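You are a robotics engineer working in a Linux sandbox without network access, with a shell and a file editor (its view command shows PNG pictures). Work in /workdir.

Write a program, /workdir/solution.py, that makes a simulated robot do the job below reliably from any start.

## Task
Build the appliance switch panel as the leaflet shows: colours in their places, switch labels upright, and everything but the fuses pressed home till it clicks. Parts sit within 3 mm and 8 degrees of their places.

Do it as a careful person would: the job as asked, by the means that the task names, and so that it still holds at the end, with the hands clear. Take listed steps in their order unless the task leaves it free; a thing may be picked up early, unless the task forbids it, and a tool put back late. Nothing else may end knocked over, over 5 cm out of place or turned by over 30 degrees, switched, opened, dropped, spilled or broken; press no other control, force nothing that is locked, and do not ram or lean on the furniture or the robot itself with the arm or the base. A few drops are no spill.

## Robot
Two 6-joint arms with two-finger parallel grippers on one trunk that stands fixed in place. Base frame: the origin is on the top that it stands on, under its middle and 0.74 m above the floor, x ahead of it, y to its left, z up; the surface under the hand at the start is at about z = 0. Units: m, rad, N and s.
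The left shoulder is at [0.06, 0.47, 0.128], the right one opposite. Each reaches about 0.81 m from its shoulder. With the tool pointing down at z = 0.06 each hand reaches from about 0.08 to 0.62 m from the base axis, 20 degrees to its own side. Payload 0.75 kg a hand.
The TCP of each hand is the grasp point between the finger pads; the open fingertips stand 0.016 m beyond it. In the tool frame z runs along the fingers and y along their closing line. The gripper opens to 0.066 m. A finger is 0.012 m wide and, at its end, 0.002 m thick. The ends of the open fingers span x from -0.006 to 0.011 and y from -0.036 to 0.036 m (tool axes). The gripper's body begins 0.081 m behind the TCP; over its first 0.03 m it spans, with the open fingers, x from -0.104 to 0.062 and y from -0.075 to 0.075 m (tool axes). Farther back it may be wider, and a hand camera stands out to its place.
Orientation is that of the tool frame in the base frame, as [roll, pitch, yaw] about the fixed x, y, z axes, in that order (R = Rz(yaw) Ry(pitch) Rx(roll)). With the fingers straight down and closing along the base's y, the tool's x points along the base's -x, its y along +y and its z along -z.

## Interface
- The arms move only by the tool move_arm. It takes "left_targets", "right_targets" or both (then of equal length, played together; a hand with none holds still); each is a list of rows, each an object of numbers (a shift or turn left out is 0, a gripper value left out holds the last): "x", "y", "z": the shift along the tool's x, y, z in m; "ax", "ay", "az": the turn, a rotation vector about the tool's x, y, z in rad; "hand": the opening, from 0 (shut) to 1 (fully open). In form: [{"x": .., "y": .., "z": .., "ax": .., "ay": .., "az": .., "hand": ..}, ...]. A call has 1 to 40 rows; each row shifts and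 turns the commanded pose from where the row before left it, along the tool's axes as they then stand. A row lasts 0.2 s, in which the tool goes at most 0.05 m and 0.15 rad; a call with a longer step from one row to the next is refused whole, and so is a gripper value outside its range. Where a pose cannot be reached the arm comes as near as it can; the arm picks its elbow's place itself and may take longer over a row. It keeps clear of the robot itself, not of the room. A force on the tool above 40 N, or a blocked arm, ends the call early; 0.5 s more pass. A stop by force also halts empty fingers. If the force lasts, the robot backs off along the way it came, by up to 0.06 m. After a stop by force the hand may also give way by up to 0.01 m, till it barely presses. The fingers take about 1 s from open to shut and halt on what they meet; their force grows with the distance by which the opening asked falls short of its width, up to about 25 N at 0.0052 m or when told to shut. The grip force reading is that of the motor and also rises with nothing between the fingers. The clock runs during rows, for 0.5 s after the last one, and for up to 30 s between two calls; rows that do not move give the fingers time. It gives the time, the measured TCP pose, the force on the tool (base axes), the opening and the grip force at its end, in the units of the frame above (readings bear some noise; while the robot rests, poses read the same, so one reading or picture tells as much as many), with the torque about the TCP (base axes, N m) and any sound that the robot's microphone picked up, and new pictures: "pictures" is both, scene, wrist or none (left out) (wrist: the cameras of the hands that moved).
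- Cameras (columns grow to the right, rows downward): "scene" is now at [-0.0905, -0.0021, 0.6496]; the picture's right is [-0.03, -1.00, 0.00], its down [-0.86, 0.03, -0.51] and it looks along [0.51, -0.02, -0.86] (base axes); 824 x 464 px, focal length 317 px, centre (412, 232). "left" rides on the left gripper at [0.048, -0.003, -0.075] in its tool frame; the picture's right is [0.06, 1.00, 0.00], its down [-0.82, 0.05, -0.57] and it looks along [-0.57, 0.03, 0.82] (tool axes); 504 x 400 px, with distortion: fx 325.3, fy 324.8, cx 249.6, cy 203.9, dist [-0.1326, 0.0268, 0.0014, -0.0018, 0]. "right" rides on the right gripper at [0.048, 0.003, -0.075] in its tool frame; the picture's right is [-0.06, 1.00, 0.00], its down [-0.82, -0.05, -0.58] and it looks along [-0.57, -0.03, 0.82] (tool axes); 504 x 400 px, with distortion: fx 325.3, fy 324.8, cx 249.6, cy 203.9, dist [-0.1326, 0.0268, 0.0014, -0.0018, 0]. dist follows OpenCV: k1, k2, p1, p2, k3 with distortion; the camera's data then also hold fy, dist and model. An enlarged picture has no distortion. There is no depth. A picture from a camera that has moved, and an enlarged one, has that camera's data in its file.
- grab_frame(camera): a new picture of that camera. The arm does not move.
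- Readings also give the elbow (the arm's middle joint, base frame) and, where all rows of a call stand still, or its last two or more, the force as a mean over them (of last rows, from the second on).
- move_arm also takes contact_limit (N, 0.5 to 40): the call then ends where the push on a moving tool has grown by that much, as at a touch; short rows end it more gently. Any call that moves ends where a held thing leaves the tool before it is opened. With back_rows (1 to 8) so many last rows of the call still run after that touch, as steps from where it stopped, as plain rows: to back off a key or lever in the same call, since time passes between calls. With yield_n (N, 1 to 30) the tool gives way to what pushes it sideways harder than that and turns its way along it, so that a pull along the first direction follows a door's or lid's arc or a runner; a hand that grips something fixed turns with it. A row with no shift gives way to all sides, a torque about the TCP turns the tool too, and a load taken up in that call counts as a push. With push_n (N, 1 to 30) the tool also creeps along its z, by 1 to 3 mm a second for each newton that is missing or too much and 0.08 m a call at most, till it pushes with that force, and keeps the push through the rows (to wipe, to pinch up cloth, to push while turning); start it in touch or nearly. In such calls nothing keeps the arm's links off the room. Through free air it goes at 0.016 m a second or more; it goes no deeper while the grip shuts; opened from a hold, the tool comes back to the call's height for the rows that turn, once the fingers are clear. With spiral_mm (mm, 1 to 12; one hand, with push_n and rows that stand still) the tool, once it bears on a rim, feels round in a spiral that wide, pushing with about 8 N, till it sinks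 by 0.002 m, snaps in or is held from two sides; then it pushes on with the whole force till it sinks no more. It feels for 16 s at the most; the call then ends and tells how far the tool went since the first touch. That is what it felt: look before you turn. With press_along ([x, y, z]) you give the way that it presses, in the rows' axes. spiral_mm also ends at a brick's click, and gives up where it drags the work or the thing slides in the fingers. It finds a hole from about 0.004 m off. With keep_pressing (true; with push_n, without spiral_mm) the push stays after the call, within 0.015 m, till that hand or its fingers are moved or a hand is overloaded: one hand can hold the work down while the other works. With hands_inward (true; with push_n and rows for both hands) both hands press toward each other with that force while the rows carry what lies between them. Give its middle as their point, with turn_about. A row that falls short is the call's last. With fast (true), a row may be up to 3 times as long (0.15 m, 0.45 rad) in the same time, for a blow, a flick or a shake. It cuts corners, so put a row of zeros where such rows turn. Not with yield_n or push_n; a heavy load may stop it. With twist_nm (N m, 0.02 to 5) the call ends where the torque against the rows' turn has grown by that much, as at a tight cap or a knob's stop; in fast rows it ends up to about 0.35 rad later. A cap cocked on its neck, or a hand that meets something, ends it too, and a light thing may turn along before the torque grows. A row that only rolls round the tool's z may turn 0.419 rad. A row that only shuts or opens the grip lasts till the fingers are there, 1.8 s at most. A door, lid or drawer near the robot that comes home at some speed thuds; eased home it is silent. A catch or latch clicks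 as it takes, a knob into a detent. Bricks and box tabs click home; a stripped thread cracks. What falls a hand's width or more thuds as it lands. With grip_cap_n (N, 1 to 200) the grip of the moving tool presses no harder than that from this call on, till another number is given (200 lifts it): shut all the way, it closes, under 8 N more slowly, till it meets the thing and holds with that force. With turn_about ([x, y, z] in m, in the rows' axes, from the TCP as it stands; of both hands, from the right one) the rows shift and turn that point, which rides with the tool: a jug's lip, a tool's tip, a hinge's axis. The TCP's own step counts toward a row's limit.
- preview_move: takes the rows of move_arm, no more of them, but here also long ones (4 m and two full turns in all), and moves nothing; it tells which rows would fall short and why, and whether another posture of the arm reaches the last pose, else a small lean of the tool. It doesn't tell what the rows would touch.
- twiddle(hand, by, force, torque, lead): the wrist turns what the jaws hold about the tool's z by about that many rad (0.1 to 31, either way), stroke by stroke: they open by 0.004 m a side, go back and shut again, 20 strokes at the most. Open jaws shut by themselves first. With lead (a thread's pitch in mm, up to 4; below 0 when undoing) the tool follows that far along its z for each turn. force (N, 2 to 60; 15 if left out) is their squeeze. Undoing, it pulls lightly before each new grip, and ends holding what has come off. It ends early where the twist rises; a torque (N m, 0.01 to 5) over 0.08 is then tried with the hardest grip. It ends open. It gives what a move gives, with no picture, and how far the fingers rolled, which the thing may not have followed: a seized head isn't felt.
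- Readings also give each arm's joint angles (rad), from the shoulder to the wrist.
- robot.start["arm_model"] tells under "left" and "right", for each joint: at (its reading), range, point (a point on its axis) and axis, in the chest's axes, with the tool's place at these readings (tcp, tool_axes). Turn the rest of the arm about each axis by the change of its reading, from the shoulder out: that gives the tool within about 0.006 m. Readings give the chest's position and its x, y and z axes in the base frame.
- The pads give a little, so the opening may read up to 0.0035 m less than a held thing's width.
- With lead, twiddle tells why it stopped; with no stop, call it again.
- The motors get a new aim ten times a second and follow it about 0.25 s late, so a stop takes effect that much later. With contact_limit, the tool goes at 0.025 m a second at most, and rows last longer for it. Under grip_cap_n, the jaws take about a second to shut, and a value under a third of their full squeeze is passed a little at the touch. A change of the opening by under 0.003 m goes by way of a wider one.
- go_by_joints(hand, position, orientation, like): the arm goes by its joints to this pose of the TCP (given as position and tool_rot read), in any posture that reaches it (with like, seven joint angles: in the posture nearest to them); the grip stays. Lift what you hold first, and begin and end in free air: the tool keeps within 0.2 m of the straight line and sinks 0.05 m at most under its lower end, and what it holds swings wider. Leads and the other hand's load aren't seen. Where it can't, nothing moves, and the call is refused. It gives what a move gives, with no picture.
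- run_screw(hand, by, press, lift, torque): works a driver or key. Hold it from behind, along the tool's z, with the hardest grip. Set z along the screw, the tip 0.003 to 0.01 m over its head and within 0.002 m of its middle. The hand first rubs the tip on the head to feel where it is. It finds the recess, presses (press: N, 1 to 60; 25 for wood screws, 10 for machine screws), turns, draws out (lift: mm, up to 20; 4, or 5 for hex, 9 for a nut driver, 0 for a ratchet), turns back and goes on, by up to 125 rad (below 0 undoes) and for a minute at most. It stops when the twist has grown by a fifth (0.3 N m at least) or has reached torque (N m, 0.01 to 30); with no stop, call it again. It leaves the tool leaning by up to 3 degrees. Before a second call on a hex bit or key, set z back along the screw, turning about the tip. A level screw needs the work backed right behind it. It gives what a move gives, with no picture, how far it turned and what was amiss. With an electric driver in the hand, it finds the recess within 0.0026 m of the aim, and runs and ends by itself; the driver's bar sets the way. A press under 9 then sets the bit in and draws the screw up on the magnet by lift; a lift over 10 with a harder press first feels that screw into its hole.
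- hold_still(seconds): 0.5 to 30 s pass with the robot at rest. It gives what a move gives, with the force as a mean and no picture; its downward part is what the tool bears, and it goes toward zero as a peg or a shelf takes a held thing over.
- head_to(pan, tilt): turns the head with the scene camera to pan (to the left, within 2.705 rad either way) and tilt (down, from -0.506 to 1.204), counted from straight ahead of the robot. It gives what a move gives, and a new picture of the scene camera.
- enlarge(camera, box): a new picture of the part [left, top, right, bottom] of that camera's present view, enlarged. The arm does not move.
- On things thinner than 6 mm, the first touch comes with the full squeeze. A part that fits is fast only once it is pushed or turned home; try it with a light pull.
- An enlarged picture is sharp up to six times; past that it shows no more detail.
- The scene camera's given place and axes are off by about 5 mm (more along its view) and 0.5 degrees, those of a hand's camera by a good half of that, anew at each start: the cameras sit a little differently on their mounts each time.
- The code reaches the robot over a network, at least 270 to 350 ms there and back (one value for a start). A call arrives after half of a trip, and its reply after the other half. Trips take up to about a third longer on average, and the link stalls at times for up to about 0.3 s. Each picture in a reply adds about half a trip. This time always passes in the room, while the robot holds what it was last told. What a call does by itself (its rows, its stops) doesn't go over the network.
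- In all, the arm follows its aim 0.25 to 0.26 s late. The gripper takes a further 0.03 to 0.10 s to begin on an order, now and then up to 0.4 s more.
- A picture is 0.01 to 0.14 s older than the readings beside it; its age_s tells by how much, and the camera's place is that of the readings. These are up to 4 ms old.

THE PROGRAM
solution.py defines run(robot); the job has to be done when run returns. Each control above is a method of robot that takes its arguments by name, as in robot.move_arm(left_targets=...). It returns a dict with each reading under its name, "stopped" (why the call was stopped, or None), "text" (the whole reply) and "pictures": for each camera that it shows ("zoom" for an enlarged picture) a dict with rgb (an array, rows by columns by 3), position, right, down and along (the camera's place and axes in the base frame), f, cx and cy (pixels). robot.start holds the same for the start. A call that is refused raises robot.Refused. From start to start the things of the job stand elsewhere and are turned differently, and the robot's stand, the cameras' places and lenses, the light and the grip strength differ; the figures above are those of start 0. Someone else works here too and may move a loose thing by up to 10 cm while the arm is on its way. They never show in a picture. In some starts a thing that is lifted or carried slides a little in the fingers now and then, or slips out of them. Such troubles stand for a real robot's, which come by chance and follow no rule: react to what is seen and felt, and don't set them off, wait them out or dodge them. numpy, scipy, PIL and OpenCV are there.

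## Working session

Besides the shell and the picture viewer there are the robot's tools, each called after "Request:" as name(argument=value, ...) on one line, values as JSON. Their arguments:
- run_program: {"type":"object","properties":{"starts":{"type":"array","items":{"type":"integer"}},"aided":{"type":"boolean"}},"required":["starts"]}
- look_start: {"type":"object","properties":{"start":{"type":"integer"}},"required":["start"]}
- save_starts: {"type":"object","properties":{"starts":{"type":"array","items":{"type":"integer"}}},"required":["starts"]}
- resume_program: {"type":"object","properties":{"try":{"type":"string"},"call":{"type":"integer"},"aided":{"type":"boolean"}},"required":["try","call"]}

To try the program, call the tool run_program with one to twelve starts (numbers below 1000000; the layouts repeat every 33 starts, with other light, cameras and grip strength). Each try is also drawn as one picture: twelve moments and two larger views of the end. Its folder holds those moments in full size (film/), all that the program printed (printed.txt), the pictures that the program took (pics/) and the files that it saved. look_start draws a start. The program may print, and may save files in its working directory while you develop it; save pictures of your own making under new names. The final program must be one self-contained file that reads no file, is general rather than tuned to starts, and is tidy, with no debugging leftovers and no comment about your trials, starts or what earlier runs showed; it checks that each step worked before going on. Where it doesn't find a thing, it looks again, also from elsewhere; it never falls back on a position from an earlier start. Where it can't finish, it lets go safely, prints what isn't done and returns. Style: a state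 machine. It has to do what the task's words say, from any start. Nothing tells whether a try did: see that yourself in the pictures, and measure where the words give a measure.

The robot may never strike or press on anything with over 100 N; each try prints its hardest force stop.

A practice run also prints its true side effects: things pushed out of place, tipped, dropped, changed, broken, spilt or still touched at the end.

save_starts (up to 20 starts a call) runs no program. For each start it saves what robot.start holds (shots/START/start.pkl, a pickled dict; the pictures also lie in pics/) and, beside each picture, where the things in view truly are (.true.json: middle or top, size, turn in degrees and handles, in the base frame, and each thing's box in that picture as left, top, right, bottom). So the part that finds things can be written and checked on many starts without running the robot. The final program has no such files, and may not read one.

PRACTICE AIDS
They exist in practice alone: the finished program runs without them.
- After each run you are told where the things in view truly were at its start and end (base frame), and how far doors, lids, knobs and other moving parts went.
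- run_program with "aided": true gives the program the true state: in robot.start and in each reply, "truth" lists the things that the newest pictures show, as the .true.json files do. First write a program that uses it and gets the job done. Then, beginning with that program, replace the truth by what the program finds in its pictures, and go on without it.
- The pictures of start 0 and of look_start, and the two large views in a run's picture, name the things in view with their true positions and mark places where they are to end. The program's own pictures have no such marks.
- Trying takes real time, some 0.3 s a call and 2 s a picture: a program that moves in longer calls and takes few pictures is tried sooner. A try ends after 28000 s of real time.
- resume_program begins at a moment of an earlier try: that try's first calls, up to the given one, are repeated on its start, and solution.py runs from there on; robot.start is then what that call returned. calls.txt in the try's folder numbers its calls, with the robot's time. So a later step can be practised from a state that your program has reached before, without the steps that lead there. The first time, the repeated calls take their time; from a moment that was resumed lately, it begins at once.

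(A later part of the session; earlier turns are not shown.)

```bash
cd /workdir && cat src/e_kinds.py src/d_parts.py; cat dev/fr.py dev/ly3.py dev/drop.py dev/hooks.py
```

```text
# ---------------------------------------------------------------- the parts and the order of work

@dataclass(eq=False)
class Kind:
    """A kind of part and how it is handled. Lengths in mm; heights from the part's underside."""

    name: str
    shape: Shape
    period: float   # the turn about its axis after which it looks the same; 0 if it is round
    home: float     # the height of its underside over the deck when it is home
    way_in: tuple   # how far above home it first meets the panel, enters its fit and is let go
    hold: float     # the height at which the fingers take it
    floor: float    # the lowest that the fingertips may come beside it
    widths: tuple   # its widths there along x and y
    ledges: tuple   # the height at which it is pressed home and the opening for that; then the same under a cover
    tender: bool = False  # whether it goes in where a slight push sideways frees a catch

    def __post_init__(self):
        self.entry, self.mouth, self.loose = np.array(self.way_in) * MM
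        self.corners = np.vstack(self.shape.corners)
        self.size = np.ptp(self.corners, axis=0)
        self.centre = EZ * self.size[2] / 2
        self.long = self.size[1] > 0.1
        self.berth = 0.175 + norm(self.size[:2]) / 2 if self.long else 0.0

    def alike(self):
        """The kinds that it may be mistaken for, itself included."""
        return next((kinds for kinds in (YOKES, COVERS) if self in kinds), [self])

    def turns(self, step):
        """The yaws at which it looks different."""
        return np.arange(0, self.period - 1e-6, step) if self.period else np.zeros(1)

    def twins(self):
        """Turns about its axis that change nothing."""
        return [flat_pose(0, 0, 0, yaw) for yaw in np.arange(0, 2 * math.pi - 1e-6, self.period or 15 * DEG)]


YOKES = [Kind(name + " yoke", yoke_shape(name == "fuse"), 2 * math.pi, 0, (11, 11, 6), 4.5, 0, (46, None), ((8, 38),))
         for name in ("switch", "fuse")]
COVERS = [Kind(name + " cover", cover_shape(name == "fuse"), math.pi, 0.5, (17, 10.5, 6), 8, 3, (52, None), ((13, 43),))
          for name in ("switch", "fuse")]
SWITCH = Kind("switch", switch_shape(), 2 * math.pi, -14, (22, 22, 14), 32, 27.3, (32.2, 22.1), ((24, 33.8), (35, 28.4)))
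BARREL = Kind("barrel", barrel_shape(), 0, -14, (22, 22, 15), 32, 27.3, (21, None), ((24, 22.6), (36, 17.2)))
FUSE = Kind("fuse", fuse_shape(), 0, 1, (26, 26, 18), 31, 25, (10, None), ((38, 3),), True)
CAP = Kind("cap", cap_shape(), 0, 22, (19, 5.5, 3.8), 13, 7, (22, None), ((20, 13),), True)

CIRCUITS = ("orange", "blue", "green", "yellow")
RATINGS = ("brown", "black", "brown", "red")


@dataclass(eq=False)
class Step:
    """One part of the panel: its kind, its colour and its place on the deck in mm."""

    kind: Kind
    colour: str
    x: float
    y: float = 0.0

    def __post_init__(self):
        self.slot = pose(np.array([self.x, self.y, self.kind.home]) * MM)
        self.place = (self.x, self.y)

    def __str__(self):
        place = "" if self.kind.long else " for place %d" % (SLOTS.index(self.y) + 1)
        return "%s %s%s" % (self.colour, self.kind.name, place)


def leaflet_stages():
    """The leaflet's stages in their order; within a stage the order is free."""
    def row(kind, colours, x):
        return [Step(kind, colour, x, y) for colour, y in zip(colours, SLOTS)]

    def pair(kinds, colour):
        return [Step(kind, colour, x) for kind, x in zip(kinds, (-ROW, ROW))]

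    return [pair(YOKES, "grey"), row(SWITCH, CIRCUITS, -ROW), row(BARREL, CIRCUITS, ROW), pair(COVERS, "white"),
            row(FUSE, RATINGS, ROW), sorted(row(CAP, ["black"] * 4, ROW), key=lambda step: -abs(step.y))]


def panel_shape(steps):
    """The housing with these steps' parts in their places."""
    shape = housing_shape()
    for step in steps:
        shape.join(step.kind.shape, step.slot)
    return shape


@dataclass(eq=False)
class Part:
    """A loose part where it was last seen."""

    kind: Kind
    colour: str
    frame: np.ndarray
    score: float = 0.0

    def middle(self):
        return carry(self.frame, self.kind.centre)
# ---------------------------------------------------------------- the kit and its surroundings, in mm

SLOTS = (45, 15, -15, -45)
ROW = 37
DECK = 52
RACK_TOP = 14
RIM = ((0, 1), (1, 0))


def housing_shape():
    """The origin is the middle of the deck."""
    shape = Shape(3.0)
    shape.rect((0, 0, 0), (142, 176), RIM)
    shape.box((142, 176), -41, 0)
    shape.rect((0, 0, -41), (180, 220), RIM, weight=0.5)
    shape.box((180, 220), -DECK, -41)
    shape.box((22, 16), -36, -14, at=(0, -95))
    for x in (-ROW, ROW):
        shape.rect((x, 0, 0), (36, 120), bright=1)
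    for y in SLOTS:
        shape.rect((0, y, 0), (9.2, 27.2), bright=-1, weight=2)
    shape.spacing = 1.5
    for x, y, width in ((ROW, 68, 8), (ROW, -68, 5.4), (9 - ROW, 68, 5.4), (9 - ROW, -68, 8)):
        shape.tier(width, 0, 11, None, 1.5, weight=0.3, at=(x, y))
    return shape


def yoke_shape(fused):
    shape = Shape(2.0)
    shape.tier((46, 150), 0, 8)
    for y in SLOTS:
        if fused:
            shape.ring((0, y, 8), 18.2)
        else:
            shape.rect((0, y, 8), (32.6, 20.6))
        shape.rect((-21.1, y, 8), (3.6, 22))
    for y in (68, -68):
        shape.ring((0 if fused else 9, y, 8), 8.7 if (y > 0) == fused else 6.2)
    return shape


def cover_shape(fused):
    shape = Shape(2.0)
    shape.tier((52, 156), 0, 13)
    for y in SLOTS:
        if fused:
            shape.ring((0, y, 13), 22.6, bright=1)
        else:
            shape.rect((0, y, 13), (32.9, 23.1), bright=1)
    return shape


def barrel_shape():
    shape = Shape(1.0)
    shape.tier(18, 0, 22, 1.3, None)
    shape.tier(26, 22, 24, 0.4, 0.4)
    shape.tier(21, 24, 36, None, 0.8)
    shape.tier(16, 36, 41, None, 0.75)
    shape.ring((0, 0, 40.2), 10.8, ((-0.7, 0.7), (-0.7, 0.7)), bright=1)
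    shape.ring((0, 0, 41), 12.4, ((0, 1), (-0.7, 0.7)))
    return shape


def switch_shape():
    """The white bar on the rocker lies toward +x."""
    shape = Shape(1.0)
    shape.tier((32.1, 20), 0, 22, 0.5, None)
    shape.tier((38, 25), 22, 24)
    shape.tier((32.2, 22.1), 24, 35, None, 0.6)
    rocker = pose((0, 0, 38.1), turn(-EY * 5.7 * DEG))
    shape.rect(rocker[:3, 3], (26.2, 17), RIM, rot=rocker[:3, :3])
    shape.rect(carry(rocker, EX * 9.6), (4, 15), bright=-1, weight=2, rot=rocker[:3, :3])
    shape.solid(carry(rocker, list(product((-13.1, 13.1), (-8.5, 8.5), (0, -6)))))
    return shape


def fuse_shape():
    shape = Shape(0.8)
    shape.tier(10, 0, 7.3, 0.85, None, weight=0.5)
    shape.tier(10, 7.3, 31, None, None)
    shape.tier(10, 31, 38, None, 0.85)
    for z in (7.3, 31):
        shape.ring((0, 0, z), 10, ((1, 0), (1, 0)))
    return shape


def cap_shape():
    shape = Shape(1.0)
    shape.tier(22, 0, 20, 0.0, 1.0)
    shape.ring((0, 0, 0), 16.6, ((0, -1), (0, -1)), weight=2)
    return shape


def fuse_rack_shape():
    shape = Shape(2.0)
    shape.tier((28, 168), 0, 19)
    for y in (-63, -21, 21, 63):
        shape.ring((0, y, 19), 10.7, bright=1)
    return shape


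def yoke_rack_shape():
    shape = Shape(2.0)
    shape.box((150, 104), 0, 5)
    for y in (-30, 30):
        shape.box((150, 12), 0, RACK_TOP - 0.5, at=(0, y))
    return shape


def leaflet_shape():
    """The origin is the middle of the leaflet's lower edge; it leans toward +x."""
    shape, slope = Shape(8.0), turn(-EY * 58 * DEG)
    shape.rect(slope @ EX * 153, (306, 425), bright=-1, rot=slope)
    shape.solid([(x, y, z) for x, z in ((0, 0), (162.2, 259.5), (170, 259.5), (170, 0)) for y in (-212.5, 212.5)])
    return shape


def block_shape(size, low, high):
    shape = Shape(1e3)
    shape.tier(size, low, high, None, None)
    return shape


def finger_shape(opening):
    """The outline of the fingertips in the tool's frame; opening in m."""
    shape = Shape(0.8)
    for sign in (1, -1):
        front, back, outer, flank, heel = (np.array([x, sign * (opening / MM / 2 + y), z]) for x, y, z in (
            (8.67, -0.13, 16), (-1.22, -0.2, 16), (8.67, 1.5, 16), (13.09, 12.05, -7), (-12.83, 3.03, -16.2)))
        shape.line(front, back, EX, EX, bright=EZ, count=12)
        shape.line(front, outer, EX, EX, bright=EZ, count=3)
        shape.line(outer, flank, EX, EX, bright=EZ, count=24)
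        shape.line(back, heel, EX, EX, bright=-EX, count=24)
    return shape


def jaw_shape(opening):
    """What the fingers and their carriages hide, in the tool's frame; opening in m."""
    shape, half = Shape(1.0), opening / MM / 2
    sections = (((8.7, -1.2), (-0.1, 1.5), 16), ((23.3, -28.6), (7.4, 36.4), -60))
    for sign in (1, -1):
        shape.solid([(x, sign * (half + y), z) for xs, ys, z in sections for x in xs for y in ys])
        shape.box((44, 80), -70, -37, at=(-1, sign * (half + 45)))
    return shape


def hand_points(opening):
    """Points on the outside of the hand in the tool's frame: those of the fingers, then those of the body."""
    fingers = []
    for z in (16, 10, 3, -5, -14, -24, -36, -50, -64):
        back, front = np.interp(-z, (-16, 16, 50), (-4, -14, -26)), np.interp(-z, (-16, 16, 50), (10, 16, 24))
        outer = np.interp(-z, (-16, 7, 30), (2, 12.5, 20))
        fingers += [(x, sign * (opening / MM / 2 + y), z) for sign in (1, -1) for y in (0, outer)
                    for x in np.linspace(back, front, 4)]
    body = list(product((-25, 25), np.linspace(-75, 75, 7), (-81, -111)))
    body += product((38, 62), (-12, 12), (-66, -88))
    body += product((-104, -80, -55), (-24, 24), (-100, -150))
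    body += product((-32, 32), (-36, 36), (-135, -170, -200, -235))
    return np.array(fingers) * MM, np.array(body) * MM
exec(open('/workdir/dev/vt.py').read())
import time,multiprocessing as mp
cv2.setNumThreads(1)
class FakeArm:
    def __init__(s,sy,q): s.shoulder=np.array([.06,.47*sy,.128]); s.q=q
    def joints(s): return s.q
    foot=Arm.foot; limbs=Arm.limbs
def setup(run,k=0):
    e=pickle.load(open(f'/workdir/runs/{run}/events.pkl','rb'))[k]; name,meta,frame=e['view']
    v=View(dict(meta,rgb=np.array(Image.open(f'/workdir/runs/{run}/p{name}.jpg'))),frame)
    S=Station.__new__(Station); S.calibration=Calibration(); S.calibration.state=e['cal']; S.arms=[FakeArm(1,e['joints'][0]),FakeArm(-1,e['joints'][1])]
    shapes={'leaflet':leaflet_shape,'fuse rack':fuse_rack_shape,'yoke rack':yoke_rack_shape}
    S.fixtures={k:(shapes[k](),f) for k,f in e['fixtures'].items()}; steps=sum(leaflet_stages(),[]); built=[s for s in steps if str(s) in e['built']]
    S.panel=panel_shape(built); S.parts=[]; S.clutter=[]; S.ghosts=[]; S.upset=set()
    return S,v,Counter((s.kind,s.colour) for s in steps if s not in built)
def one(run):
    S,v,wanted=setup(run); t=time.process_time(); F=S.finder(v,S.arms[0].limbs()+S.arms[1].limbs()); parts=F.find([],wanted,set()); have=Counter((p.kind,p.colour) for p in parts)
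    H=S.housing()[:2,3]
    return '%s H%s %.0fs miss %s extra %s weak %s left %s'%(run,(H*1e3).round().astype(int),time.process_time()-t,[c+' '+k.name for (k,c) in (wanted-have).elements()],[str(c)+' '+k.name for (k,c) in (have-wanted).elements()],
      ['%s %s %.2f %s'%(p.colour,p.kind.name,p.score,(p.middle()[:2]*1e3).round().astype(int)) for p in parts if p.score<.7],
      ['%d%s%s'%(a,n[0],(v.on_level(px.mean(0),.02)[0][:2]*1e3).round().astype(int)) for a,n,px in F.blobs() if a<12000][:5] if wanted-have else '')
if __name__=='__main__' and sys.argv[0].endswith('fr.py'):
    runs=[p.split('/')[3] for a in sys.argv[1:] for p in sorted(glob.glob(f'/workdir/runs/{a}*/events.pkl'))]
    for r in mp.Pool().imap(one,runs): print(r)
exec(open('/workdir/dev/fr.py').read().split("if __name__")[0])
run='035_start71'; S,v,wanted=setup(run,3); e=pickle.load(open(f'/workdir/runs/{run}/events.pkl','rb'))[3]
KINDS={k.name:k for k in YOKES+COVERS+[SWITCH,BARREL,FUSE,CAP]}
known=[Part(KINDS[n],c,f) for n,c,f in e['known']]
for a,s in zip(S.arms,SIDES): a.side=s
Pl=Planner(S); steps=sum(leaflet_stages(),[])
def chain(part,step):
    out=[]
    for _ in range(4):
        t=time.process_time(); m=Pl.plan(part,step)
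        if not m: out.append('none'); break
        T=m.frame@m.grip.tool; G=m.goal@m.grip.tool
        out.append('%s %s L%.0f w%.0f %.0f>%.0f c%.1f %.0fs'%(m.arm.side[0],'slot' if m.step else 'bench',lean(m.goal)/DEG,m.grip.width*1e3,math.acos(-T[2,2])/DEG*np.sign(T[2,0]),math.acos(-G[2,2])/DEG*np.sign(G[2,0]),m.cost,time.process_time()-t))
        if m.step: break
        part.frame=m.goal
    return ' | '.join(out)
def job(a):
    k,s,r,yaw=a; kind=KINDS[k]; step=steps[s]
    part=Part(kind,step.colour,flat_pose(.52,-.22,0,yaw*DEG)@rest_poses(kind,True)[r]); S.parts=[part]+[p for p in known if norm(p.middle()[:2]-(.52,-.22))>.1]
    return '%s r%d y%d: %s'%(k,r,yaw,chain(part,step))
for r in mp.Pool().imap(job,[(k,s,r,y) for k,s,rs in (('switch',2,(2,6,-1)),('barrel',6,(2,-1)),('fuse',12,(2,)),('cap',-1,(2,-1))) for r in rs for y in ((0,90,180) if r>0 else (30,))]): print(r)
class _Late(BaseException): pass
_c2=Link.call
def _tcall(self,control,**kw):
    if self.reading['time']>880: raise _Late()
    return _c2(self,control,**kw)
Link.call=_tcall
_init=Job.__init__
_D=dict(dropped=set())
def _hinit(self,robot):
    _init(self,robot); rng=np.random.default_rng(int(np.asarray(robot.start['pictures']['scene']['rgb']).sum())%9973); _D['rng']=rng
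    st=self.stages; rows=[st[1],st[2],st[4],st[5]]; order=[rows[k][j] for j in rng.permutation(4)[:2] for k in rng.permutation(4)]
    self.stages=[[s] for s in order]+[[s for s in sum(st,[]) if s not in order]]
Job.__init__=_hinit
def _next(self):
    self.stages.pop(0); self.searched=0; self.station.ghosts=[]; self.station.upset.clear()
    if len(self.stages)==1: raise _Late()
_grasp=Job.grasp
def grasp(self):
    step=self.stages[0][0]
    if step in _D['dropped'] and self.move.step:
        say('## RECOVERED',step,'t %.0f'%self.link.reading['time']); _next(self); return self.withdraw
    nxt=_grasp(self)
    if step in _D['dropped'] or nxt==self.withdraw: return nxt
    _D['dropped'].add(step); m=self.move; arm=m.arm; S=self.station
    R=S.route(arm,shifted(m.goal,EZ*0.04)@inverse(self.held),0.03); H=S.housing()[:2,3]
    ok=[i for i,f in enumerate(R) if f[2,3]>0.09 and (np.abs(f[:2,3]-H)>(.125,.145)).any()] or [0]
    i=_D['rng'].choice(ok); arm.follow(R[:i+1],still=1); at=arm.tool()[:3,3]; arm.send([],hand=OPEN,still=5)
    say('## DROPPED',step,(at*1e3).round(),'t %.0f'%self.link.reading['time']); return self.withdraw
Job.grasp=grasp
_search=Job.search
def search_(self):
    if self.searched>=1:
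        say('## FAILED',self.stages[0][0],'t %.0f'%self.link.reading['time']); _next(self); self.searched=1; return self.plan
    return _search(self)
Job.search=search_
_sv=Job.survey
def survey(self):
    n=_sv(self); say('   askew',[(p.kind.name,p.colour,round(lean(p.frame)/DEG),'%.2f'%p.score,(p.middle()*1e3).round().tolist()) for p in self.station.parts if lean(p.frame)>ASKEW]); return n
Job.survey=survey
_run0=run
def run(robot):
    try: _run0(robot)
    except _Late: print('DEV end'); say('## time limit')
# ---- dev hooks
import pickle, time, os, json, traceback
np.set_printoptions(linewidth=200,suppress=True,precision=1)
U=np.array([1e3,1e3,1e3,1/DEG,1/DEG,1/DEG])
class _Dev: n=0; log=[]; fits=[]; depth=0; out=None; shapes={}; events=[]; job=None; infit=False; state=''
def say(*a):
    if _Dev.out is None: _Dev.out=open('log.txt','w',buffering=1)
    print(f'[{_Dev.n}]',*a,file=_Dev.out)
_call=Link.call
def _hcall(self,control,**kw):
    r=_call(self,control,**kw); _Dev.n+=1
    d={k:v for k,v in r.items() if k not in('pictures','text','truth')}; d['pics']={c:{k:v for k,v in p.items() if k!='rgb'} for c,p in (r.get('pictures') or {}).items()}
    for c,p in (r.get('pictures') or {}).items():
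        p['name']=f'{_Dev.n:04d}_{c}'
        if c!='zoom': cv2.imwrite('p'+p['name']+'.jpg',np.ascontiguousarray(p['rgb'])[:,:,::-1],[cv2.IMWRITE_JPEG_QUALITY,97,cv2.IMWRITE_JPEG_SAMPLING_FACTOR,cv2.IMWRITE_JPEG_SAMPLING_FACTOR_444])
    d['call']=control; d['kw']=kw; d['n']=_Dev.n; _Dev.log.append(d)
    known=('time','left_','right_','chest','head','left joints allow','right joints allow','truth','scene','left:','right:','zoom','stops so far','taken','every row')
    extra=[l for l in r['text'].split('\n') if l.strip() and not l.startswith(known)]
    if extra and control!='enlarge': say('   !!',' | '.join(extra)[:260])
    return r
Link.call=_hcall
_vinit=View.__init__
def _hview(self,picture,frame):
    _vinit(self,picture,frame); self.name=picture.get('name','start'); self.meta={k:v for k,v in picture.items() if k!='rgb'}
View.__init__=_hview
_bv=Station.bench_view
def _hbv(self):
    v=_bv(self); v.name=f'{_Dev.n:04d}_bench'; cv2.imwrite('p'+v.name+'.jpg',v.rgb[:,:,::-1],[cv2.IMWRITE_JPEG_QUALITY,95,cv2.IMWRITE_JPEG_SAMPLING_FACTOR,cv2.IMWRITE_JPEG_SAMPLING_FACTOR_444])
    _Dev.events.append(dict(n=_Dev.n,what='bench',view=(v.name,v.meta,v.frame),cal=self.calibration.state.copy(),joints=[a.joints() for a in self.arms],fixtures={k:f for k,(s,f) in self.fixtures.items()},
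        known=[(p.kind.name,p.colour,p.frame) for p in self.parts],built=[str(s) for s in _Dev.job.built])); return v
Station.bench_view=_hbv
def _sh(s):
    key=(len(s.rows),len(s.solids),float(np.abs(s.rows).sum()),float(np.abs(np.vstack(s.corners)).sum()) if s.corners else 0)
    if key not in _Dev.shapes: _Dev.shapes[key]=('SHAPE',{k:(list(v) if isinstance(v,list) else v) for k,v in s.__dict__.items()})
    return _Dev.shapes[key]
def _flat(o):
    if isinstance(o,Shape): return _sh(o)
    if isinstance(o,(list,tuple)): return type(o)(_flat(x) for x in o)
    if isinstance(o,dict): return {k:_flat(v) for k,v in o.items()}
    return o
_last=[None]
def _wrapfit(fn,name):
    def w(views,shape,*a,**k):
        _Dev.depth+=1
        try: f=fn(views,shape,*a,**k)
        finally: _Dev.depth-=1
        if _Dev.depth==0 and not(name=='refine' and _Dev.infit):
            _last[0]=f; _Dev.fits.append(dict(n=_Dev.n,fn=name,views=[(v.name,v.meta,v.frame) for v in views],shape=_sh(shape),a=_flat(a),k=_flat(k),frame=f.frame,share=f.share,count=f.count))
        return f
    return w
search=_wrapfit(search,'search')
_ff=Finder.fit
def _hff(self,kind,colour,starts,*a,**k):
    _Dev.infit=True; p=_ff(self,kind,colour,starts,*a,**k); _Dev.infit=False; v=self.view
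    if 'bench' not in v.name:
        if len(starts)==1 or p.score>GOOD: say('  fit',kind.name,p.colour,'%.2f'%p.score,gap(starts[0],p.frame)*U)
        _Dev.fits.append(dict(n=_Dev.n,fn='fit',views=[(v.name,v.meta,v.frame)],shape=_sh(kind.shape),a=(),k=dict(blockers=_flat(self.blockers[8:9])),frame=p.frame,share=p.score,count=0))
    return p
Finder.fit=_hff
def _state(name):
    fn=getattr(Job,name)
    def w(self):
        _Dev.job=self; _Dev.state=name; t=time.process_time()
        try: nxt=fn(self)
        except Exception: say('## EXC',traceback.format_exc()); raise
        m=self.move; x=''
        if name=='plan' and nxt==self.approach:
            T=m.frame@m.grip.tool; G=m.goal@m.grip.tool
            x='== %s %s -> %s | %s tilt %.0f yaw %.0f>%.0f open %.0f cost %.1f at %s'%(m.part.colour,m.part.kind.name,m.step or 'bench %s'%m.goal[:2,3],m.arm.side,math.asin(np.clip(T[:3,2]@turn(EZ*tool_heading(T))[:,0],-1,1))/DEG,tool_heading(T)/DEG,tool_heading(G)/DEG,m.opening*1e3,m.cost,(m.frame[:3,3]*1e3).round())+' elb %.2f %.2f'%(solve_joints(m.arm.shoulder,T)[2],solve_joints(m.arm.shoulder,G)[2])
        if name in('survey','search'):
            x='%d parts, missing %s, clutter %s'%(len(self.station.parts),[(k.name,c) for k,c in self.missing()],[(f[:2,3]*1e3).round().tolist() for s,f in self.station.clutter])
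        if name=='calibrate': x=str(self.station.calibration.state[36:48]*np.r_[U,U])+str({k:(f[:2,3]*1e3).round() for k,(s,f) in self.station.fixtures.items()})
        if name=='audit' and nxt!=self.survey: x='## %s unclicked %d jarred %s'%(m.step,self.due()-self.link.catches(),self.jarred)
        if name=='audit' and self.doubts: x+=' doubts %d'%self.doubts
        if name=='grasp': x='opening %.1f'%(m.arm.opening()*1e3)+(' held %s'%(gap(inverse(m.grip.tool),self.held)*U) if nxt!=self.withdraw else '')
        if name=='inspect' and _last[0]: x='share %.2f %s'%(_last[0].share,gap(np.eye(4),inverse(self.home())@_last[0].frame)*U)
        say(name,'>',getattr(nxt,'__name__',None),x,'(%.0fs)'%(time.process_time()-t) if time.process_time()-t>5 else ''); return nxt
    w.__name__=name; setattr(Job,name,w)
for _n in [n for n,f in vars(Job).items() if callable(f) and f.__code__.co_argcount==1 and n not in('run','pending','wanted','missing','stage','__init__','home','offset','snapped','clicked','due','clear_off','ledge','remedies')]: _state(_n)
refine=_wrapfit(refine,'refine')
_sheld=Job.see_held
_lh=Job.learn_held
def _hlh(self,view,held):
    n=len(_Dev.fits); _lh(self,view,held); say('  learn',' '.join('%.2f'%f['share'] for f in _Dev.fits[n:]),gap(held,self.held)*U,len(self.likeness.rows))
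Job.learn_held=_hlh
def _hheld(self,view,**k):
    h=self.held; n=len(_Dev.fits); r=_sheld(self,view,**k); d=gap(h,self.held)*U; self._hs=' '.join('%.2f'%f['share'] for f in _Dev.fits[n:])
    if k or not r or norm(d)>1e-6: say('  held',r,self._hs,d)
    return r
Job.see_held=_hheld
_meas=Job.measure
def _hmeas(self,view):
    f=_meas(self,view)
    if f: say('  rel',self._hs,'| %.2f'%_last[0].share,self.offset()*U,'F',np.array(self.move.arm.read('contact_force')).round())
    return f
Job.measure=_hmeas
_creep=Arm.creep
def _hcreep(self,point,shift,twist=0.,rub=0.,**k):
    a=self.tip(); v=_creep(self,point,shift,twist,rub,**k); J=_Dev.job
    say('  creep',np.asarray(shift)*1e3,'rub %.1f'%(rub*1e3) if rub else '','>',(self.tip()-a)*1e3,*(('rel',(J.offset()*U)[[0,1,2,5]]) if _Dev.state=='insert' else ()),'F',np.array(self.read('contact_force')).round()); return v
Arm.creep=_hcreep
_ph=Job.push_home
def _hph(self,spot,catches,most,rate):
    a=_Dev.n; owed=catches-self.link.catches(); h0=Counter(self.link.heard); res=_ph(self,spot,catches,most,rate); arm=self.move.arm; s=arm.side; L=[d for d in _Dev.log[a-1:] if s+'_position' in d]; out=[]
    r=unit((spot-arm.shoulder)*(1,1,0)); A=np.array([r,np.cross(EZ,r),EZ])
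    for d in L:
        T=pose(d[s+'_position'],Rotation.from_euler('xyz',d[s+'_tool_rot']).as_matrix()); q=solve_joints(arm.shoulder,T,arm.joints()[5],stretch=True); T=arm.calibration.tool(arm,q)
        h=A@(carry(T,TIP)-carry(press_frame(spot,T[:3,:3]),TIP))*1e3; F=A@d.get(s+'_mean force',d[s+'_contact_force']); out.append('%.1f,%.1f,%.1f/%.0f,%.0f%s'%(*h,F[0],F[2],'*'+d['heard'].replace(', ','+') if d.get('heard') else ''))
    d=self.link.heard-h0; say('  ramp',' '.join(out))
    say('  ## push',self.move.step.kind.name,self.move.step.y,s[0],'tilt %.0f'%(math.acos(-T[2,2])/DEG),'elb %.2f'%q[2],'owed',owed,'steps',len(L)-2,'S%dP%d'%(d['snap'],d['pop']),'push %.1f'%res); return res
_so=Arm.spring_off
def _hso(self):
    a=self.tip(); q=self.joints(); r=unit((a-self.shoulder)*(1,1,0)); A=np.array([r,np.cross(EZ,r),EZ]); F=np.array(self.link.reading.get(self.side+'_mean force',[0,0,0])); h=self.link.reading.get('heard') or ''
    d=(self.aim_joints()-q-self.sag)*1e3; tau=jacobian(self.shoulder,q).T@np.r_[F,self.read('moment')]; _so(self)
    say('  ## off wind',d[:5],'tau',(tau[3:5]*10),'F',A@F,'went',A@(self.tip()-a)*1e3,'hold:'+h if h else '',self.link.reading.get('heard') or '')
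Arm.spring_off=_hso
Job.push_home=_hph
def dump():
    pickle.dump(_Dev.log,open('log.pkl','wb')); pickle.dump(_Dev.fits,open('fits.pkl','wb')); pickle.dump(_Dev.events,open('events.pkl','wb'))
def guarded(fn):
    def run(robot):
        try: fn(robot)
        except Exception: say(traceback.format_exc()); print(traceback.format_exc()[-600:])
        finally: dump()
    return run
```

```bash
cd /workdir && cat src/c_vision.py; cat dev/vt.py | head -60; cat dev/ed.py
```

```text
# ---------------------------------------------------------------- edge models

class Shape:
    """A rigid thing as edges that a camera can see and convex solids that hide edges. Built in mm."""

    def __init__(self, spacing):
        self.spacing = spacing
        self.rows = np.zeros((0, 16))
        self.walls = []
        self.solids = []
        self.corners = []

    def _add(self, points, along, face_a, face_b, bright, weight):
        n = len(points)
        parts = [np.broadcast_to(p, (n, 3)) for p in (np.asarray(points) * MM, along, face_a, face_b, bright)]
        self.rows = np.vstack([self.rows, np.column_stack(parts + [np.full(n, weight)])])

    def line(self, a, b, face_a, face_b, bright=(0, 0, 0), weight=1.0, count=None):
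        """A straight edge between two faces; bright points to its brighter side where that is known."""
        a, b = np.array(a, float), np.array(b, float)
        n = count or max(2, round(norm(b - a) / self.spacing))
        share = (np.arange(n) + 1.0) / (n + 1)
        self._add(a + share[:, None] * (b - a), unit(b - a), face_a, face_b, bright, weight)

    def rect(self, centre, size, faces=((0, 1), (0, 1)), bright=0, weight=1.0, rot=None):
        """A level rectangle between two faces, each given by the outward and upward part of its normal."""
        rot = np.eye(3) if rot is None else rot
        half = np.array([size[0], size[1], 0.0]) / 2
        for out, side in ((EX, EY), (-EX, EY), (EY, EX), (-EY, EX)):
            self.line(centre + rot @ ((out - side) * half), centre + rot @ ((out + side) * half),
                      *(rot @ (out * a + EZ * b) for a, b in faces), rot @ out * bright, weight)

    def ring(self, centre, diameter, faces=((0, 1), (0, 1)), bright=0, weight=1.0):
        n = max(12, round(math.pi * diameter / self.spacing))
        angle = (np.arange(n) + 0.5) * 2 * math.pi / n
        out = np.column_stack([np.cos(angle), np.sin(angle), np.zeros(n)])
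        self._add(centre + out * diameter / 2, np.cross(EZ, out), *(out * a + EZ * b for a, b in faces),
                  out * bright, weight)

    def posts(self, size, low, high, weight=1.0, bevel=0.0):
        """The four upright edges of a box, each split in two by a bevel."""
        for sx, sy in product((-1, 1), repeat=2):
            x, y, slant = sx * size[0] / 2, sy * size[1] / 2, unit(np.array([sx, sy, 0.0]))
            edges = [(x, y - sy * bevel, EX * sx, slant), (x - sx * bevel, y, slant, EY * sy)]
            for x, y, face_a, face_b in edges if bevel else [(x, y, EX * sx, EY * sy)]:
                self.line((x, y, low), (x, y, high), face_a, face_b, weight=weight)

    def wall(self, diameter, low, high, weight=1.0, at=(0, 0)):
        """The wall of an upright cylinder, whose outline depends on the viewpoint."""
        n = max(2, round((high - low) / self.spacing))
        heights = low + (np.arange(n) + 1.0) / (n + 1) * (high - low)
        self.walls.append((np.array([at[0], at[1], 0.0]) * MM, diameter / 2 * MM, heights * MM, weight))

    def tier(self, size, low, high, under=0.0, over=0.0, weight=1.0, at=(0, 0)):
        """A drum (size is its diameter) or a box with bevels at its foot and top; None leaves that end bare."""
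        rim = self.ring if np.isscalar(size) else self.rect
        size, slant, levels = np.array(size, float), math.sqrt(0.5), []
        for z, bevel, up in ((low, under, -1), (high, over, 1)):
            if bevel:
                rim((*at, z), size - 2 * bevel, ((0, up), (slant, slant * up)), weight=weight)
                rim((*at, z - up * bevel), size, ((1, 0), (slant, slant * up)), weight=weight)
            elif bevel is not None:
                rim((*at, z), size, ((0, up), (1, 0)), weight=weight)
            levels += [(z, size - 2 * (bevel or 0)), (z - up * (bevel or 0), size)]
        if size.ndim:
            self.posts(size, levels[1][0], levels[3][0], weight, min(over or under or 0, 0.5))
            outline = np.array(list(product((-0.5, 0.5), repeat=2)))
        else:
            self.wall(size, levels[1][0], levels[3][0], weight, at)
            outline = np.array([(math.cos(a), math.sin(a)) for a in np.arange(16) * math.pi / 8]) / 2
        self.solid([(*(point + at), z) for z, width in levels for point in outline * width])

    def solid(self, points):
        points = np.asarray(points, float) * MM
        self.solids.append(np.unique(ConvexHull(points).equations.round(7), axis=0))
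        self.corners.append(points)

    def box(self, size, low, high, at=(0, 0)):
        self.solid([(at[0] + sx * size[0] / 2, at[1] + sy * size[1] / 2, z)
                    for sx, sy, z in product((-1, 1), (-1, 1), (low, high))])

    def join(self, other, frame):
        """Takes in another upright shape at this frame."""
        rows = other.rows.copy()
        rows[:, :15] = (rows[:, :15].reshape(-1, 3) @ frame[:3, :3].T).reshape(-1, 15)
        rows[:, :3] += frame[:3, 3]
        self.rows = np.vstack([self.rows, rows])
        self.walls += [(carry(frame, at), *rest) for at, *rest in other.walls]
        self.solids += [planes @ inverse(frame) for planes in other.solids]
        self.corners += [carry(frame, points) for points in other.corners]
        return self

    def edges(self, eye):
        """Rows of point, direction, two faces, bright side and weight that face the eye."""
        sight = unit(eye - self.rows[:, :3])
        facing = np.sort([(sight * self.rows[:, 6:9]).sum(1), (sight * self.rows[:, 9:12]).sum(1)], axis=0)
        alike = (self.rows[:, 6:9] * self.rows[:, 9:12]).sum(1)
        rows = self.rows.copy()
        rows[(facing[0] > 0.1) & (alike > 0.5) & (alike < 0.9), 15] *= 0.25
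        found = [rows[facing[1] > np.where(alike > 0.9, 0.12, 0.0)]]
        for at, radius, heights, weight in self.walls:
            away = norm((eye - at)[:2])
            if away < 1.2 * radius:
                continue
            for sign in (-1, 1):
                angle = math.atan2(*(eye - at)[1::-1]) + sign * math.acos(radius / away)
                rows = np.zeros((len(heights), 16))
                rows[:, :3] = at + radius * np.array([math.cos(angle), math.sin(angle), 0]) + heights[:, None] * EZ
                rows[:, 3:6], rows[:, 15] = EZ, weight
                found.append(rows)
        return np.vstack(found)

    def hides(self, eye, points, margin):
        """Which of the points lie behind the solids, grown by margin, as seen from the eye."""
        return self.meets(eye, points - eye, margin) < 1

    def meets(self, eye, rays, margin=0.0):
        """At what share of its length each ray from the eye meets the solids, grown by margin; 1 if it doesn't."""
        first, ways = np.ones(len(rays)), unit(rays)
        for planes, corners in zip(self.solids, self.corners):
            middle = corners.mean(0)
            radius = np.linalg.norm(corners - middle, axis=1).max() + 2 * abs(margin)
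            near = (ways @ (middle - eye)) ** 2 > norm(middle - eye) ** 2 - radius ** 2
            rate = rays[near] @ planes[:, :3].T
            rate[np.abs(rate) < 1e-12] = 1e-12
            reach = -(planes[:, :3] @ eye + planes[:, 3] - margin) / rate
            enter = np.where(rate < 0, reach, 0).max(1)
            first[near] = np.minimum(first[near], np.where(enter < np.where(rate > 0, reach, 9).min(1), enter, 1))
        return first

    def distance(self, points, limit):
        """How far each point lies outside the solids, up to limit; too little near their edges, never too much."""
        out = np.full(len(points), limit)
        every = np.vstack(self.corners)
        close = np.flatnonzero(((points > every.min(0) - limit) & (points < every.max(0) + limit)).all(1))
        for planes, corners in zip(self.solids, self.corners) if len(close) else ():
            near = close[((points[close] > corners.min(0) - limit) & (points[close] < corners.max(0) + limit)).all(1)]
            out[near] = np.minimum(out[near], (points[near] @ planes[:, :3].T + planes[:, 3]).max(1))
        return out


class View:
    """A picture with its lens and the frame of its camera (x right, y down, z ahead)."""

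    def __init__(self, picture, frame):
        self.rgb = np.ascontiguousarray(picture["rgb"])
        self.soft = cv2.GaussianBlur(self.rgb.astype(np.float32), (0, 0), 0.7)
        self.focal = np.array([picture["f"], picture.get("fy", picture["f"])], float)
        self.centre = np.array([picture["cx"], picture["cy"]], float) - 0.5
        self.dist = np.array(picture["dist"], float) if picture.get("dist") is not None else np.zeros(5)
        self.size = np.array(self.rgb.shape[1::-1])
        self.frame = frame
        self._maps = None

    @property
    def eye(self):
        return self.frame[:3, 3]

    def crop(self, pixel, radius):
        """The part of this view round a pixel, and where its corner lies."""
        left, top = np.clip(np.round(pixel - radius), 0, self.size - 8).astype(int)
        right, bottom = np.clip(np.round(pixel + radius), (left + 8, top + 8), self.size).astype(int)
        part = copy.copy(self)
        part.rgb, part.soft = self.rgb[top:bottom, left:right], self.soft[top:bottom, left:right]
        part.centre, part.size, part._maps = self.centre - (left, top), np.array([right - left, bottom - top]), None
        return part, np.s_[top:bottom, left:right]

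    def scale(self, point):
        """Pixels to the metre at a point."""
        return self.focal[0] / max((point - self.eye) @ self.frame[:3, 2], 0.02)

    def outline(self, things, grow=0):
        """A mask of the pixels that these pairs of shape and frame cover, grown by so many pixels."""
        mask = np.zeros(self.size[::-1], np.uint8)
        for shape, frame in things:
            for corners in shape.corners:
                points = carry(frame, corners)
                depth = (points - self.eye) @ self.frame[:3, 2]
                if depth.max() > 0.02 and depth.min() < 0.02:
                    front, back = points[depth >= 0.02, None], points[depth < 0.02]
                    share = (depth[depth >= 0.02, None] - 0.02) / (depth[depth >= 0.02, None] - depth[depth < 0.02])
                    points = np.vstack([front[:, 0], (front + share[..., None] * (back - front)).reshape(-1, 3)])
                if depth.max() > 0.02:
                    hull = cv2.convexHull(np.round(self.project(points) * 8).astype(np.int32))
                    cv2.fillConvexPoly(mask, hull, 1, shift=3)
        return grown(mask, grow)

    def project(self, points):
        local = (np.atleast_2d(points) - self.eye) @ self.frame[:3, :3]
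        x, y = np.clip(local[:, :2] / np.maximum(local[:, 2:], 1e-4), -4, 4).T
        k1, k2, p1, p2, _ = self.dist
        r2 = x * x + y * y
        radial = 1 + k1 * r2 + k2 * r2 * r2
        bent = np.column_stack([x * radial + 2 * p1 * x * y + p2 * (r2 + 2 * x * x),
                                y * radial + p1 * (r2 + 2 * y * y) + 2 * p2 * x * y])
        return bent * self.focal + self.centre

    def rays(self, pixels):
        plain = (np.atleast_2d(pixels) - self.centre) / self.focal
        plain = cv2.undistortPoints(plain[:, None, :].astype(np.float64), np.eye(3), self.dist)[:, 0]
        return unit(np.column_stack([plain, np.ones(len(plain))])) @ self.frame[:3, :3].T

    def on_level(self, pixels, height):
        rays = self.rays(pixels)
        return self.eye + rays * (height - self.eye[2]) / np.minimum(rays[:, 2:], -1e-3)

    def inside(self, pixels, border=3):
        return ((pixels > border) & (pixels < self.size - 1 - border)).all(-1)

    def colours(self, pixels):
        pixels = np.asarray(pixels, np.float32)
        grid = pixels.reshape(len(pixels), -1, 2)
        out = cv2.remap(self.soft, grid[..., 0], grid[..., 1], cv2.INTER_LINEAR, borderMode=cv2.BORDER_REPLICATE)
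        return out.reshape(pixels.shape[:-1] + (3,))

    def edge_maps(self):
        """How edge-like each pixel is across twelve directions: brightening, then either way."""
        if self._maps is None:
            gx, gy = (cv2.Sobel(self.soft, -1, *d, ksize=3, scale=1 / 8) for d in ((1, 0), (0, 1)))
            floor = edge_floor(self.soft.mean(2))
            total = np.sqrt((gx * gx + gy * gy).mean(2)) + 1e-3
            rising, falling, either = [], [], []
            for angle in np.arange(12) * math.pi / 12:
                slope = gx * math.cos(angle) + gy * math.sin(angle)
                size = np.sqrt((slope * slope).mean(2))
                like = (size / total) ** 8 * size ** 2 / (size ** 2 + 2 * floor ** 2)
                up = slope.sum(2) > 0
                for maps, layer in ((rising, like * up), (falling, like * ~up), (either, like)):
                    maps.append(cv2.GaussianBlur(layer.astype(np.float32), (0, 0), 1.6))
            self._maps = np.array(rising + falling + either)
        return self._maps


def grown(mask, pixels):
    disc = cv2.getStructuringElement(cv2.MORPH_ELLIPSE, (2 * round(abs(pixels)) + 1,) * 2)
    return (cv2.dilate if pixels > 0 else cv2.erode)(mask.astype(np.uint8), disc).astype(bool)


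def edge_floor(brightness):
    return 1.0 + 0.016 * brightness


class Trace:
    """The edge points of a shape that one view should show, and where the picture has edges near them."""

    def __init__(self, view, shape, frame, blockers=()):
        eye = carry(inverse(frame), view.eye)
        rows = shape.edges(eye)
        rows = rows[~shape.hides(eye, rows[:, :3], -0.25 * MM)]
        points = carry(frame, rows[:, :3])
        keep = view.inside(view.project(points)) & ((points - view.eye) @ view.frame[:3, 2] > 0.02)
        for other, place, margin in blockers:
            back = inverse(place)
            keep[keep] = ~other.hides(carry(back, view.eye), carry(back, points[keep]), margin)
        self.view, self.rows = view, rows[keep]
        self.place(frame)

    def place(self, frame):
        view, rot = self.view, frame[:3, :3]
        self.points = carry(frame, self.rows[:, :3])
        self.pixels = view.project(self.points)
        run = view.project(self.points + self.rows[:, 3:6] @ rot.T * 1e-4) - self.pixels
        self.along = unit(run)
        self.across = self.along[:, ::-1] * (1, -1)
        side = view.project(self.points + self.rows[:, 12:15] @ rot.T * 1e-4) - self.pixels
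        self.sign = np.sign((side * self.across).sum(1).round(9))
        self.weight = self.rows[:, 15]

    def measure(self, reach):
        """Offset to the likeliest edge within reach pixels of each point, and how clear that edge is."""
        steps = np.arange(-math.ceil(reach) - 2, math.ceil(reach) + 2.1, 0.5)
        line = self.pixels[:, None] + steps[None, :, None] * self.across[:, None]
        profile = sum(self.view.colours(line + k * self.along[:, None]) for k in (-1.5, 0, 1.5)) / 3
        slope = profile[:, 2:] - profile[:, :-2]
        size = np.sqrt((slope * slope).mean(2))
        floor = edge_floor(profile[:, 1:-1].mean(2))
        left, mid, right = size[:, :-2], size[:, 1:-1], size[:, 2:]
        offset = steps[2:-2] + 0.25 * (left - right) / np.minimum(left - 2 * mid + right, -1e-6)
        clear = mid ** 2 / (mid ** 2 + 2 * floor[:, 1:-1] ** 2) * (mid >= left) * (mid > right)
        clear *= self.sign[:, None] * slope[:, 1:-1].sum(2) >= 0
        merit = clear * (mid + 1e-6) ** 0.3 * np.exp(-(steps[2:-2] / reach) ** 2) * (np.abs(offset) < reach + 0.5)
        best = (np.arange(len(merit)), merit.argmax(1))
        found = merit[best] > 0
        return offset[best] * found, clear[best] * found

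    def slopes(self, pivot):
        """Pixels across each edge for a shift of the shape and a turn about the pivot."""
        view = self.view
        local = (self.points - view.eye) @ view.frame[:3, :3]
        side = self.across * view.focal / local[:, 2:]
        shift = np.column_stack([side, -(side * local[:, :2]).sum(1) / local[:, 2]]) @ view.frame[:3, :3].T
        return np.hstack([shift, np.cross(self.points - pivot, shift)])


class Fit:
    """A fitted frame, the share of its expected edges that were found and what they tell about it."""

    def __init__(self, frame, share=0.0, count=0, told=None):
        self.frame, self.share, self.count = frame, share, count
        self.told = np.zeros((6, 6)) if told is None else told


def belief(shift, angle, axes=None):
    """The information matrix of a guess that is good to these spreads along and about the axes."""
    axes = np.kron(np.eye(2), np.eye(3) if axes is None else axes)
    spread = np.r_[np.broadcast_to(shift, 3), np.broadcast_to(angle, 3)]
    return axes @ np.diag(spread ** -2.0) @ axes.T


def refine(views, shape, frame, trust, guess=None, blockers=(), reaches=(5, 3, 2, 1.5)):
    """Moves the frame till the shape's edges lie on those of the views; trust ties it to the guess."""
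    guess = frame if guess is None else guess
    fit = Fit(frame)
    for reach in reaches:
        traces = [t for t in (Trace(v, shape, frame, blockers) for v in views) if len(t.rows)]
        if not traces:
            return Fit(frame)
        for _ in range(3):
            slopes = np.vstack([t.slopes(frame[:3, 3]) for t in traces])
            offset, clear = np.hstack([t.measure(reach) for t in traces])
            weight = np.hstack([t.weight for t in traces])
            step, pull = np.zeros(6), trust @ gap(frame, guess)
            for _ in range(4):
                miss = offset - slopes @ step
                scale = 0.3 * reach
                vote = weight * clear / (1 + (miss / scale) ** 2) ** 1.5 / (3 * scale) ** 2
                told = (slopes.T * vote) @ slopes
                step = np.linalg.solve(told + trust, (slopes.T * vote) @ offset + pull)
            frame = nudged(frame, step)
            for trace in traces:
                trace.place(frame)
        hit = np.minimum(1.5 * clear, 1) * np.exp(-(miss / 1.2) ** 2)
        fit = Fit(frame, float(hit @ weight / weight.sum()), len(weight), told)
    return fit


def slide(view, shape, frame, blockers, reach):
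    """The best score of the shape's edges when slid up to reach pixels, and the frame swung there."""
    trace = Trace(view, shape, frame, blockers)
    if len(trace.rows) < 12:
        return 0.0, frame
    pick = np.linspace(0, len(trace.rows) - 1, min(len(trace.rows), 260)).astype(int)
    sign = trace.sign[pick]
    across = trace.across[pick] * np.where(sign < 0, -1, 1)[:, None]
    layer = np.round(np.arctan2(across[:, 1], across[:, 0]) * 12 / math.pi).astype(int) % 24
    layer = np.where(sign == 0, 24 + layer % 12, layer)
    maps, reach = view.edge_maps(), int(reach)
    score = np.zeros((2 * reach + 1, 2 * reach + 1), np.float32)
    width, height = view.size
    for (u, v), k, weight in zip(np.round(trace.pixels[pick]).astype(int), layer, trace.weight[pick]):
        u0, v0 = max(u - reach, 0), max(v - reach, 0)
        u1, v1 = min(u + reach + 1, width), min(v + reach + 1, height)
        score[v0 - v + reach:v1 - v + reach, u0 - u + reach:u1 - u + reach] += weight * maps[k, v0:v1, u0:u1]
    dv, du = np.unravel_index(score.argmax(), score.shape)
    middle = trace.pixels.mean(0)
    before, after = view.rays([middle, middle + (du - reach, dv - reach)])
    swing = pose(view.eye) @ pose(rot=turn(np.cross(before, after))) @ pose(-view.eye)
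    return float(score.max() / trace.weight[pick].sum()), swing @ frame


def search(views, shape, guess, trust, reach, blockers=(), rolls=(0,), depths=(0,), starts=None, keep=3):
    """Finds the shape near the guess: slides it over the first view, then refines the best places."""
    view, tried = views[0], []
    for start, roll, depth in product(starts or [guess], rolls, depths):
        sight = unit(start[:3, 3] - view.eye)
        tried.append(slide(view, shape, nudged(start, np.r_[sight * depth, sight * roll]), blockers, reach))
    tried.sort(key=lambda t: -t[0])
    fits = [refine(views, shape, frame, trust, guess, blockers) for _, frame in tried[:keep]]
    return max(fits, key=lambda f: f.share)


def likeness(view, shape, frame, blockers):
    """The shape as this view shows it: with just the edges that are plain there, and with the print on its faces."""
    trace, back = Trace(view, shape, frame, blockers), inverse(frame)
    inner = grown(view.outline([(shape, frame)]), -3) & ~view.outline([blocker[:2] for blocker in blockers[:1]], 5)
    for u, v in np.round(trace.pixels).astype(int):
        inner[max(v - 3, 0):v + 4, max(u - 3, 0):u + 4] = False
    grey = view.soft.mean(2)
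    v, u = np.nonzero(cv2.Canny(grey.astype(np.uint8), 25, 50, L2gradient=True) * inner)
    pick = np.unique(np.linspace(0, len(u) - 1, min(len(u) // 2, len(trace.rows) // 2)).astype(int))
    pixels = np.column_stack([u, v])[pick].astype(float)
    rows = np.zeros((len(pixels), 16))
    if len(pixels):
        slope = np.column_stack([cv2.Sobel(grey, -1, *way)[v[pick], u[pick]] for way in ((1, 0), (0, 1))])
        eye, rays = carry(back, view.eye), view.rays(pixels) @ frame[:3, :3]
        rows[:, :3] = eye + rays * shape.meets(eye, rays)[:, None]
        rows[:, 12:15] = unit(view.rays(pixels + unit(slope)) @ frame[:3, :3] - rays)
        rows[:, 3:6], rows[:, 15] = np.cross(rays, rows[:, 12:15]), 1.0
    like = copy.copy(shape)
    like.walls, like.rows = [], np.vstack([trace.rows, rows[np.linalg.norm(rows[:, :3], axis=1) < 0.2]])
    like.rows[:, 6:9] = like.rows[:, 9:12] = unit(carry(back, view.eye) - like.rows[:, :3])
    trace = Trace(view, like, frame, blockers)
    offset, clear = trace.measure(1.5)
    depth = np.linalg.norm(trace.points - view.eye, axis=1, keepdims=True)
    trace.rows[:, :3] = carry(back, view.eye + view.rays(trace.pixels + offset[:, None] * trace.across) * depth)
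    like.rows = trace.rows[clear > 0.6]
    return like
import json,glob,pickle,sys
from PIL import Image
for f in sorted(glob.glob('/workdir/src/*.py')): exec(open(f).read())
def loadpic(run,n):
    d=glob.glob(f'/workdir/runs/{run}*')[0]
    f=glob.glob(f'{d}/pics/{n:03d}_*.png')[0]
    p=json.load(open(f[:-4]+'.json')); p['rgb']=np.array(Image.open(f).convert('RGB')); return p
def camframe(p):
    R=np.column_stack([p['right'],p['down'],p['along']]); u,_,vt=np.linalg.svd(R); return pose(p['position'],u@vt)
def loadview(run,n):
    p=loadpic(run,n); return View(p,camframe(p))
def overlay(view,items,k=2,crop=False,text=''):
    im=cv2.resize(view.rgb,None,fx=k,fy=k,interpolation=cv2.INTER_CUBIC)
    im=(255*(im/255.)**0.75).astype(np.uint8); allp=[]
    for it in items:
        shape,frame=it[:2]; bl=it[2] if len(it)>2 else ()
        t=Trace(view,shape,frame,bl)
        if not len(t.rows): continue
        off,cl=t.measure(1.5); allp.append(t.pixels)
        for p,o,c in zip(t.pixels,off,cl):
            q=(p+.5)*k-.5
            cv2.circle(im,tuple(np.round(q*16).astype(int)),12,(0,255,255) if c>.4 and abs(o)<1 else (255,0,255),-1,cv2.LINE_AA,4)
    if crop and allp:
        P=np.vstack(allp)*k; a=np.maximum(P.min(0)-25,0).astype(int); b=(P.max(0)+25).astype(int); im=im[a[1]:b[1],a[0]:b[0]].copy()
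    cv2.putText(im,text,(3,14),0,.45,(255,255,0),1,cv2.LINE_AA)
    return im
def sheet(ims,out='/workdir/dev/m.png',W=1800):
    x=y=h=0; pos=[]
    for im in ims:
        if x+im.shape[1]>W: x=0;y+=h;h=0
        pos.append((x,y)); x+=im.shape[1]; h=max(h,im.shape[0])
    S=np.zeros((y+h,max(p[0]+i.shape[1] for p,i in zip(pos,ims)),3),np.uint8)
    for (x,y),im in zip(pos,ims): S[y:y+im.shape[0],x:x+im.shape[1]]=im
    Image.fromarray(S).save(out)
def fitdims(mk,D,keys,views,frames,trust=None,reaches=(4,3,2,2,1.5,1.5,1.5),sig=2.0,blockers=None):
    D=dict(D); D0=dict(D); frames=list(frames); nk=len(keys)
    trust=belief(.02,10*DEG) if trust is None else trust
    for reach in reaches:
        s=mk(D); ss=[mk({**D,k:D[k]+1e-4}) for k in keys]
        n=nk+6*len(views); H=np.zeros((n,n)); g=np.zeros(n); rs=[]
        for i,(V,F) in enumerate(zip(views,frames)):
            bl=blockers[i] if blockers else ()
            t=Trace(V,s,F,bl); off,cl=t.measure(reach); J=np.zeros((len(off),n))
            J[:,nk+6*i:nk+6*i+6]=t.slopes(F[:3,3])
            for j,s2 in enumerate(ss):
                t2=Trace(V,s2,F,bl)
                if len(t2.rows)==len(t.rows): J[:,j]=((t2.pixels-t.pixels)*t.across).sum(1)/1e-4
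            w=t.weight*cl/(1+(off/(.5*reach))**2)**1.5
            H+=(J.T*w)@J; g+=(J.T*w)@off; H[nk+6*i:nk+6*i+6,nk+6*i:nk+6*i+6]+=trust
            rs.append(np.sqrt((w*off**2).sum()/w.sum()))
        H[:nk,:nk]+=np.eye(nk)/sig**2; g[:nk]+=np.array([D0[k]-D[k] for k in keys])/sig**2
        x=np.linalg.solve(H,g)
        for j,k in enumerate(keys): D[k]+=x[j]
        frames=[nudged(F,x[nk+6*i:nk+6*i+6]) for i,F in enumerate(frames)]
    sd=np.sqrt(np.diag(np.linalg.inv(H)))
    print('  '.join(f'{k}={D[k]:.2f}({sd[j]:.2f})' for j,k in enumerate(keys)),' rms',np.round(rs,2))
    return D,frames
SH={'left':np.array([.06,.47,.128]),'right':np.array([.06,-.47,.128])}
def loadlog(run): return pickle.load(open(glob.glob(f'/workdir/runs/{run}*/log.pkl')[0],'rb'))
def rpose(d,a): return pose(d[a+'_position'],Rotation.from_euler('xyz',d[a+'_tool_rot']).as_matrix())
def sub(path,old,new,count=1):
    s=open(path).read(); assert old in s,(path,old[:60]); open(path,'w').write(s.replace(old,new,count))
def between(path,a,b,new):
    s=open(path).read(); i=s.index(a); j=s.index(b,i); open(path,'w').write(s[:i]+new+s[j:])
C,D,K,F,G,S,P,J,H=['/workdir/'+p for p in ('src/c_vision.py','src/d_parts.py','src/e_kinds.py','src/f_finder.py','src/g_robot.py','src/h_station.py','src/i_plan.py','src/j_job.py','dev/hooks.py')]
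```

```bash
cd /workdir && diff -rq src src_037; cat dev/build.py
```

```text
import sys,glob
parts=[open(f).read().rstrip('\n')+'\n\n\n' for f in sorted(glob.glob('/workdir/src/*.py'))]
if len(sys.argv)>1: parts+=[open('/workdir/dev/hooks.py').read()]+[open(f).read() for f in sys.argv[1:]]+['\nrun=guarded(run)\n']
src=''.join(parts).rstrip('\n')+'\n'; compile(src,'solution.py','exec'); open('/workdir/solution.py','w').write(src); print(len(src.split('\n')),'lines')
```

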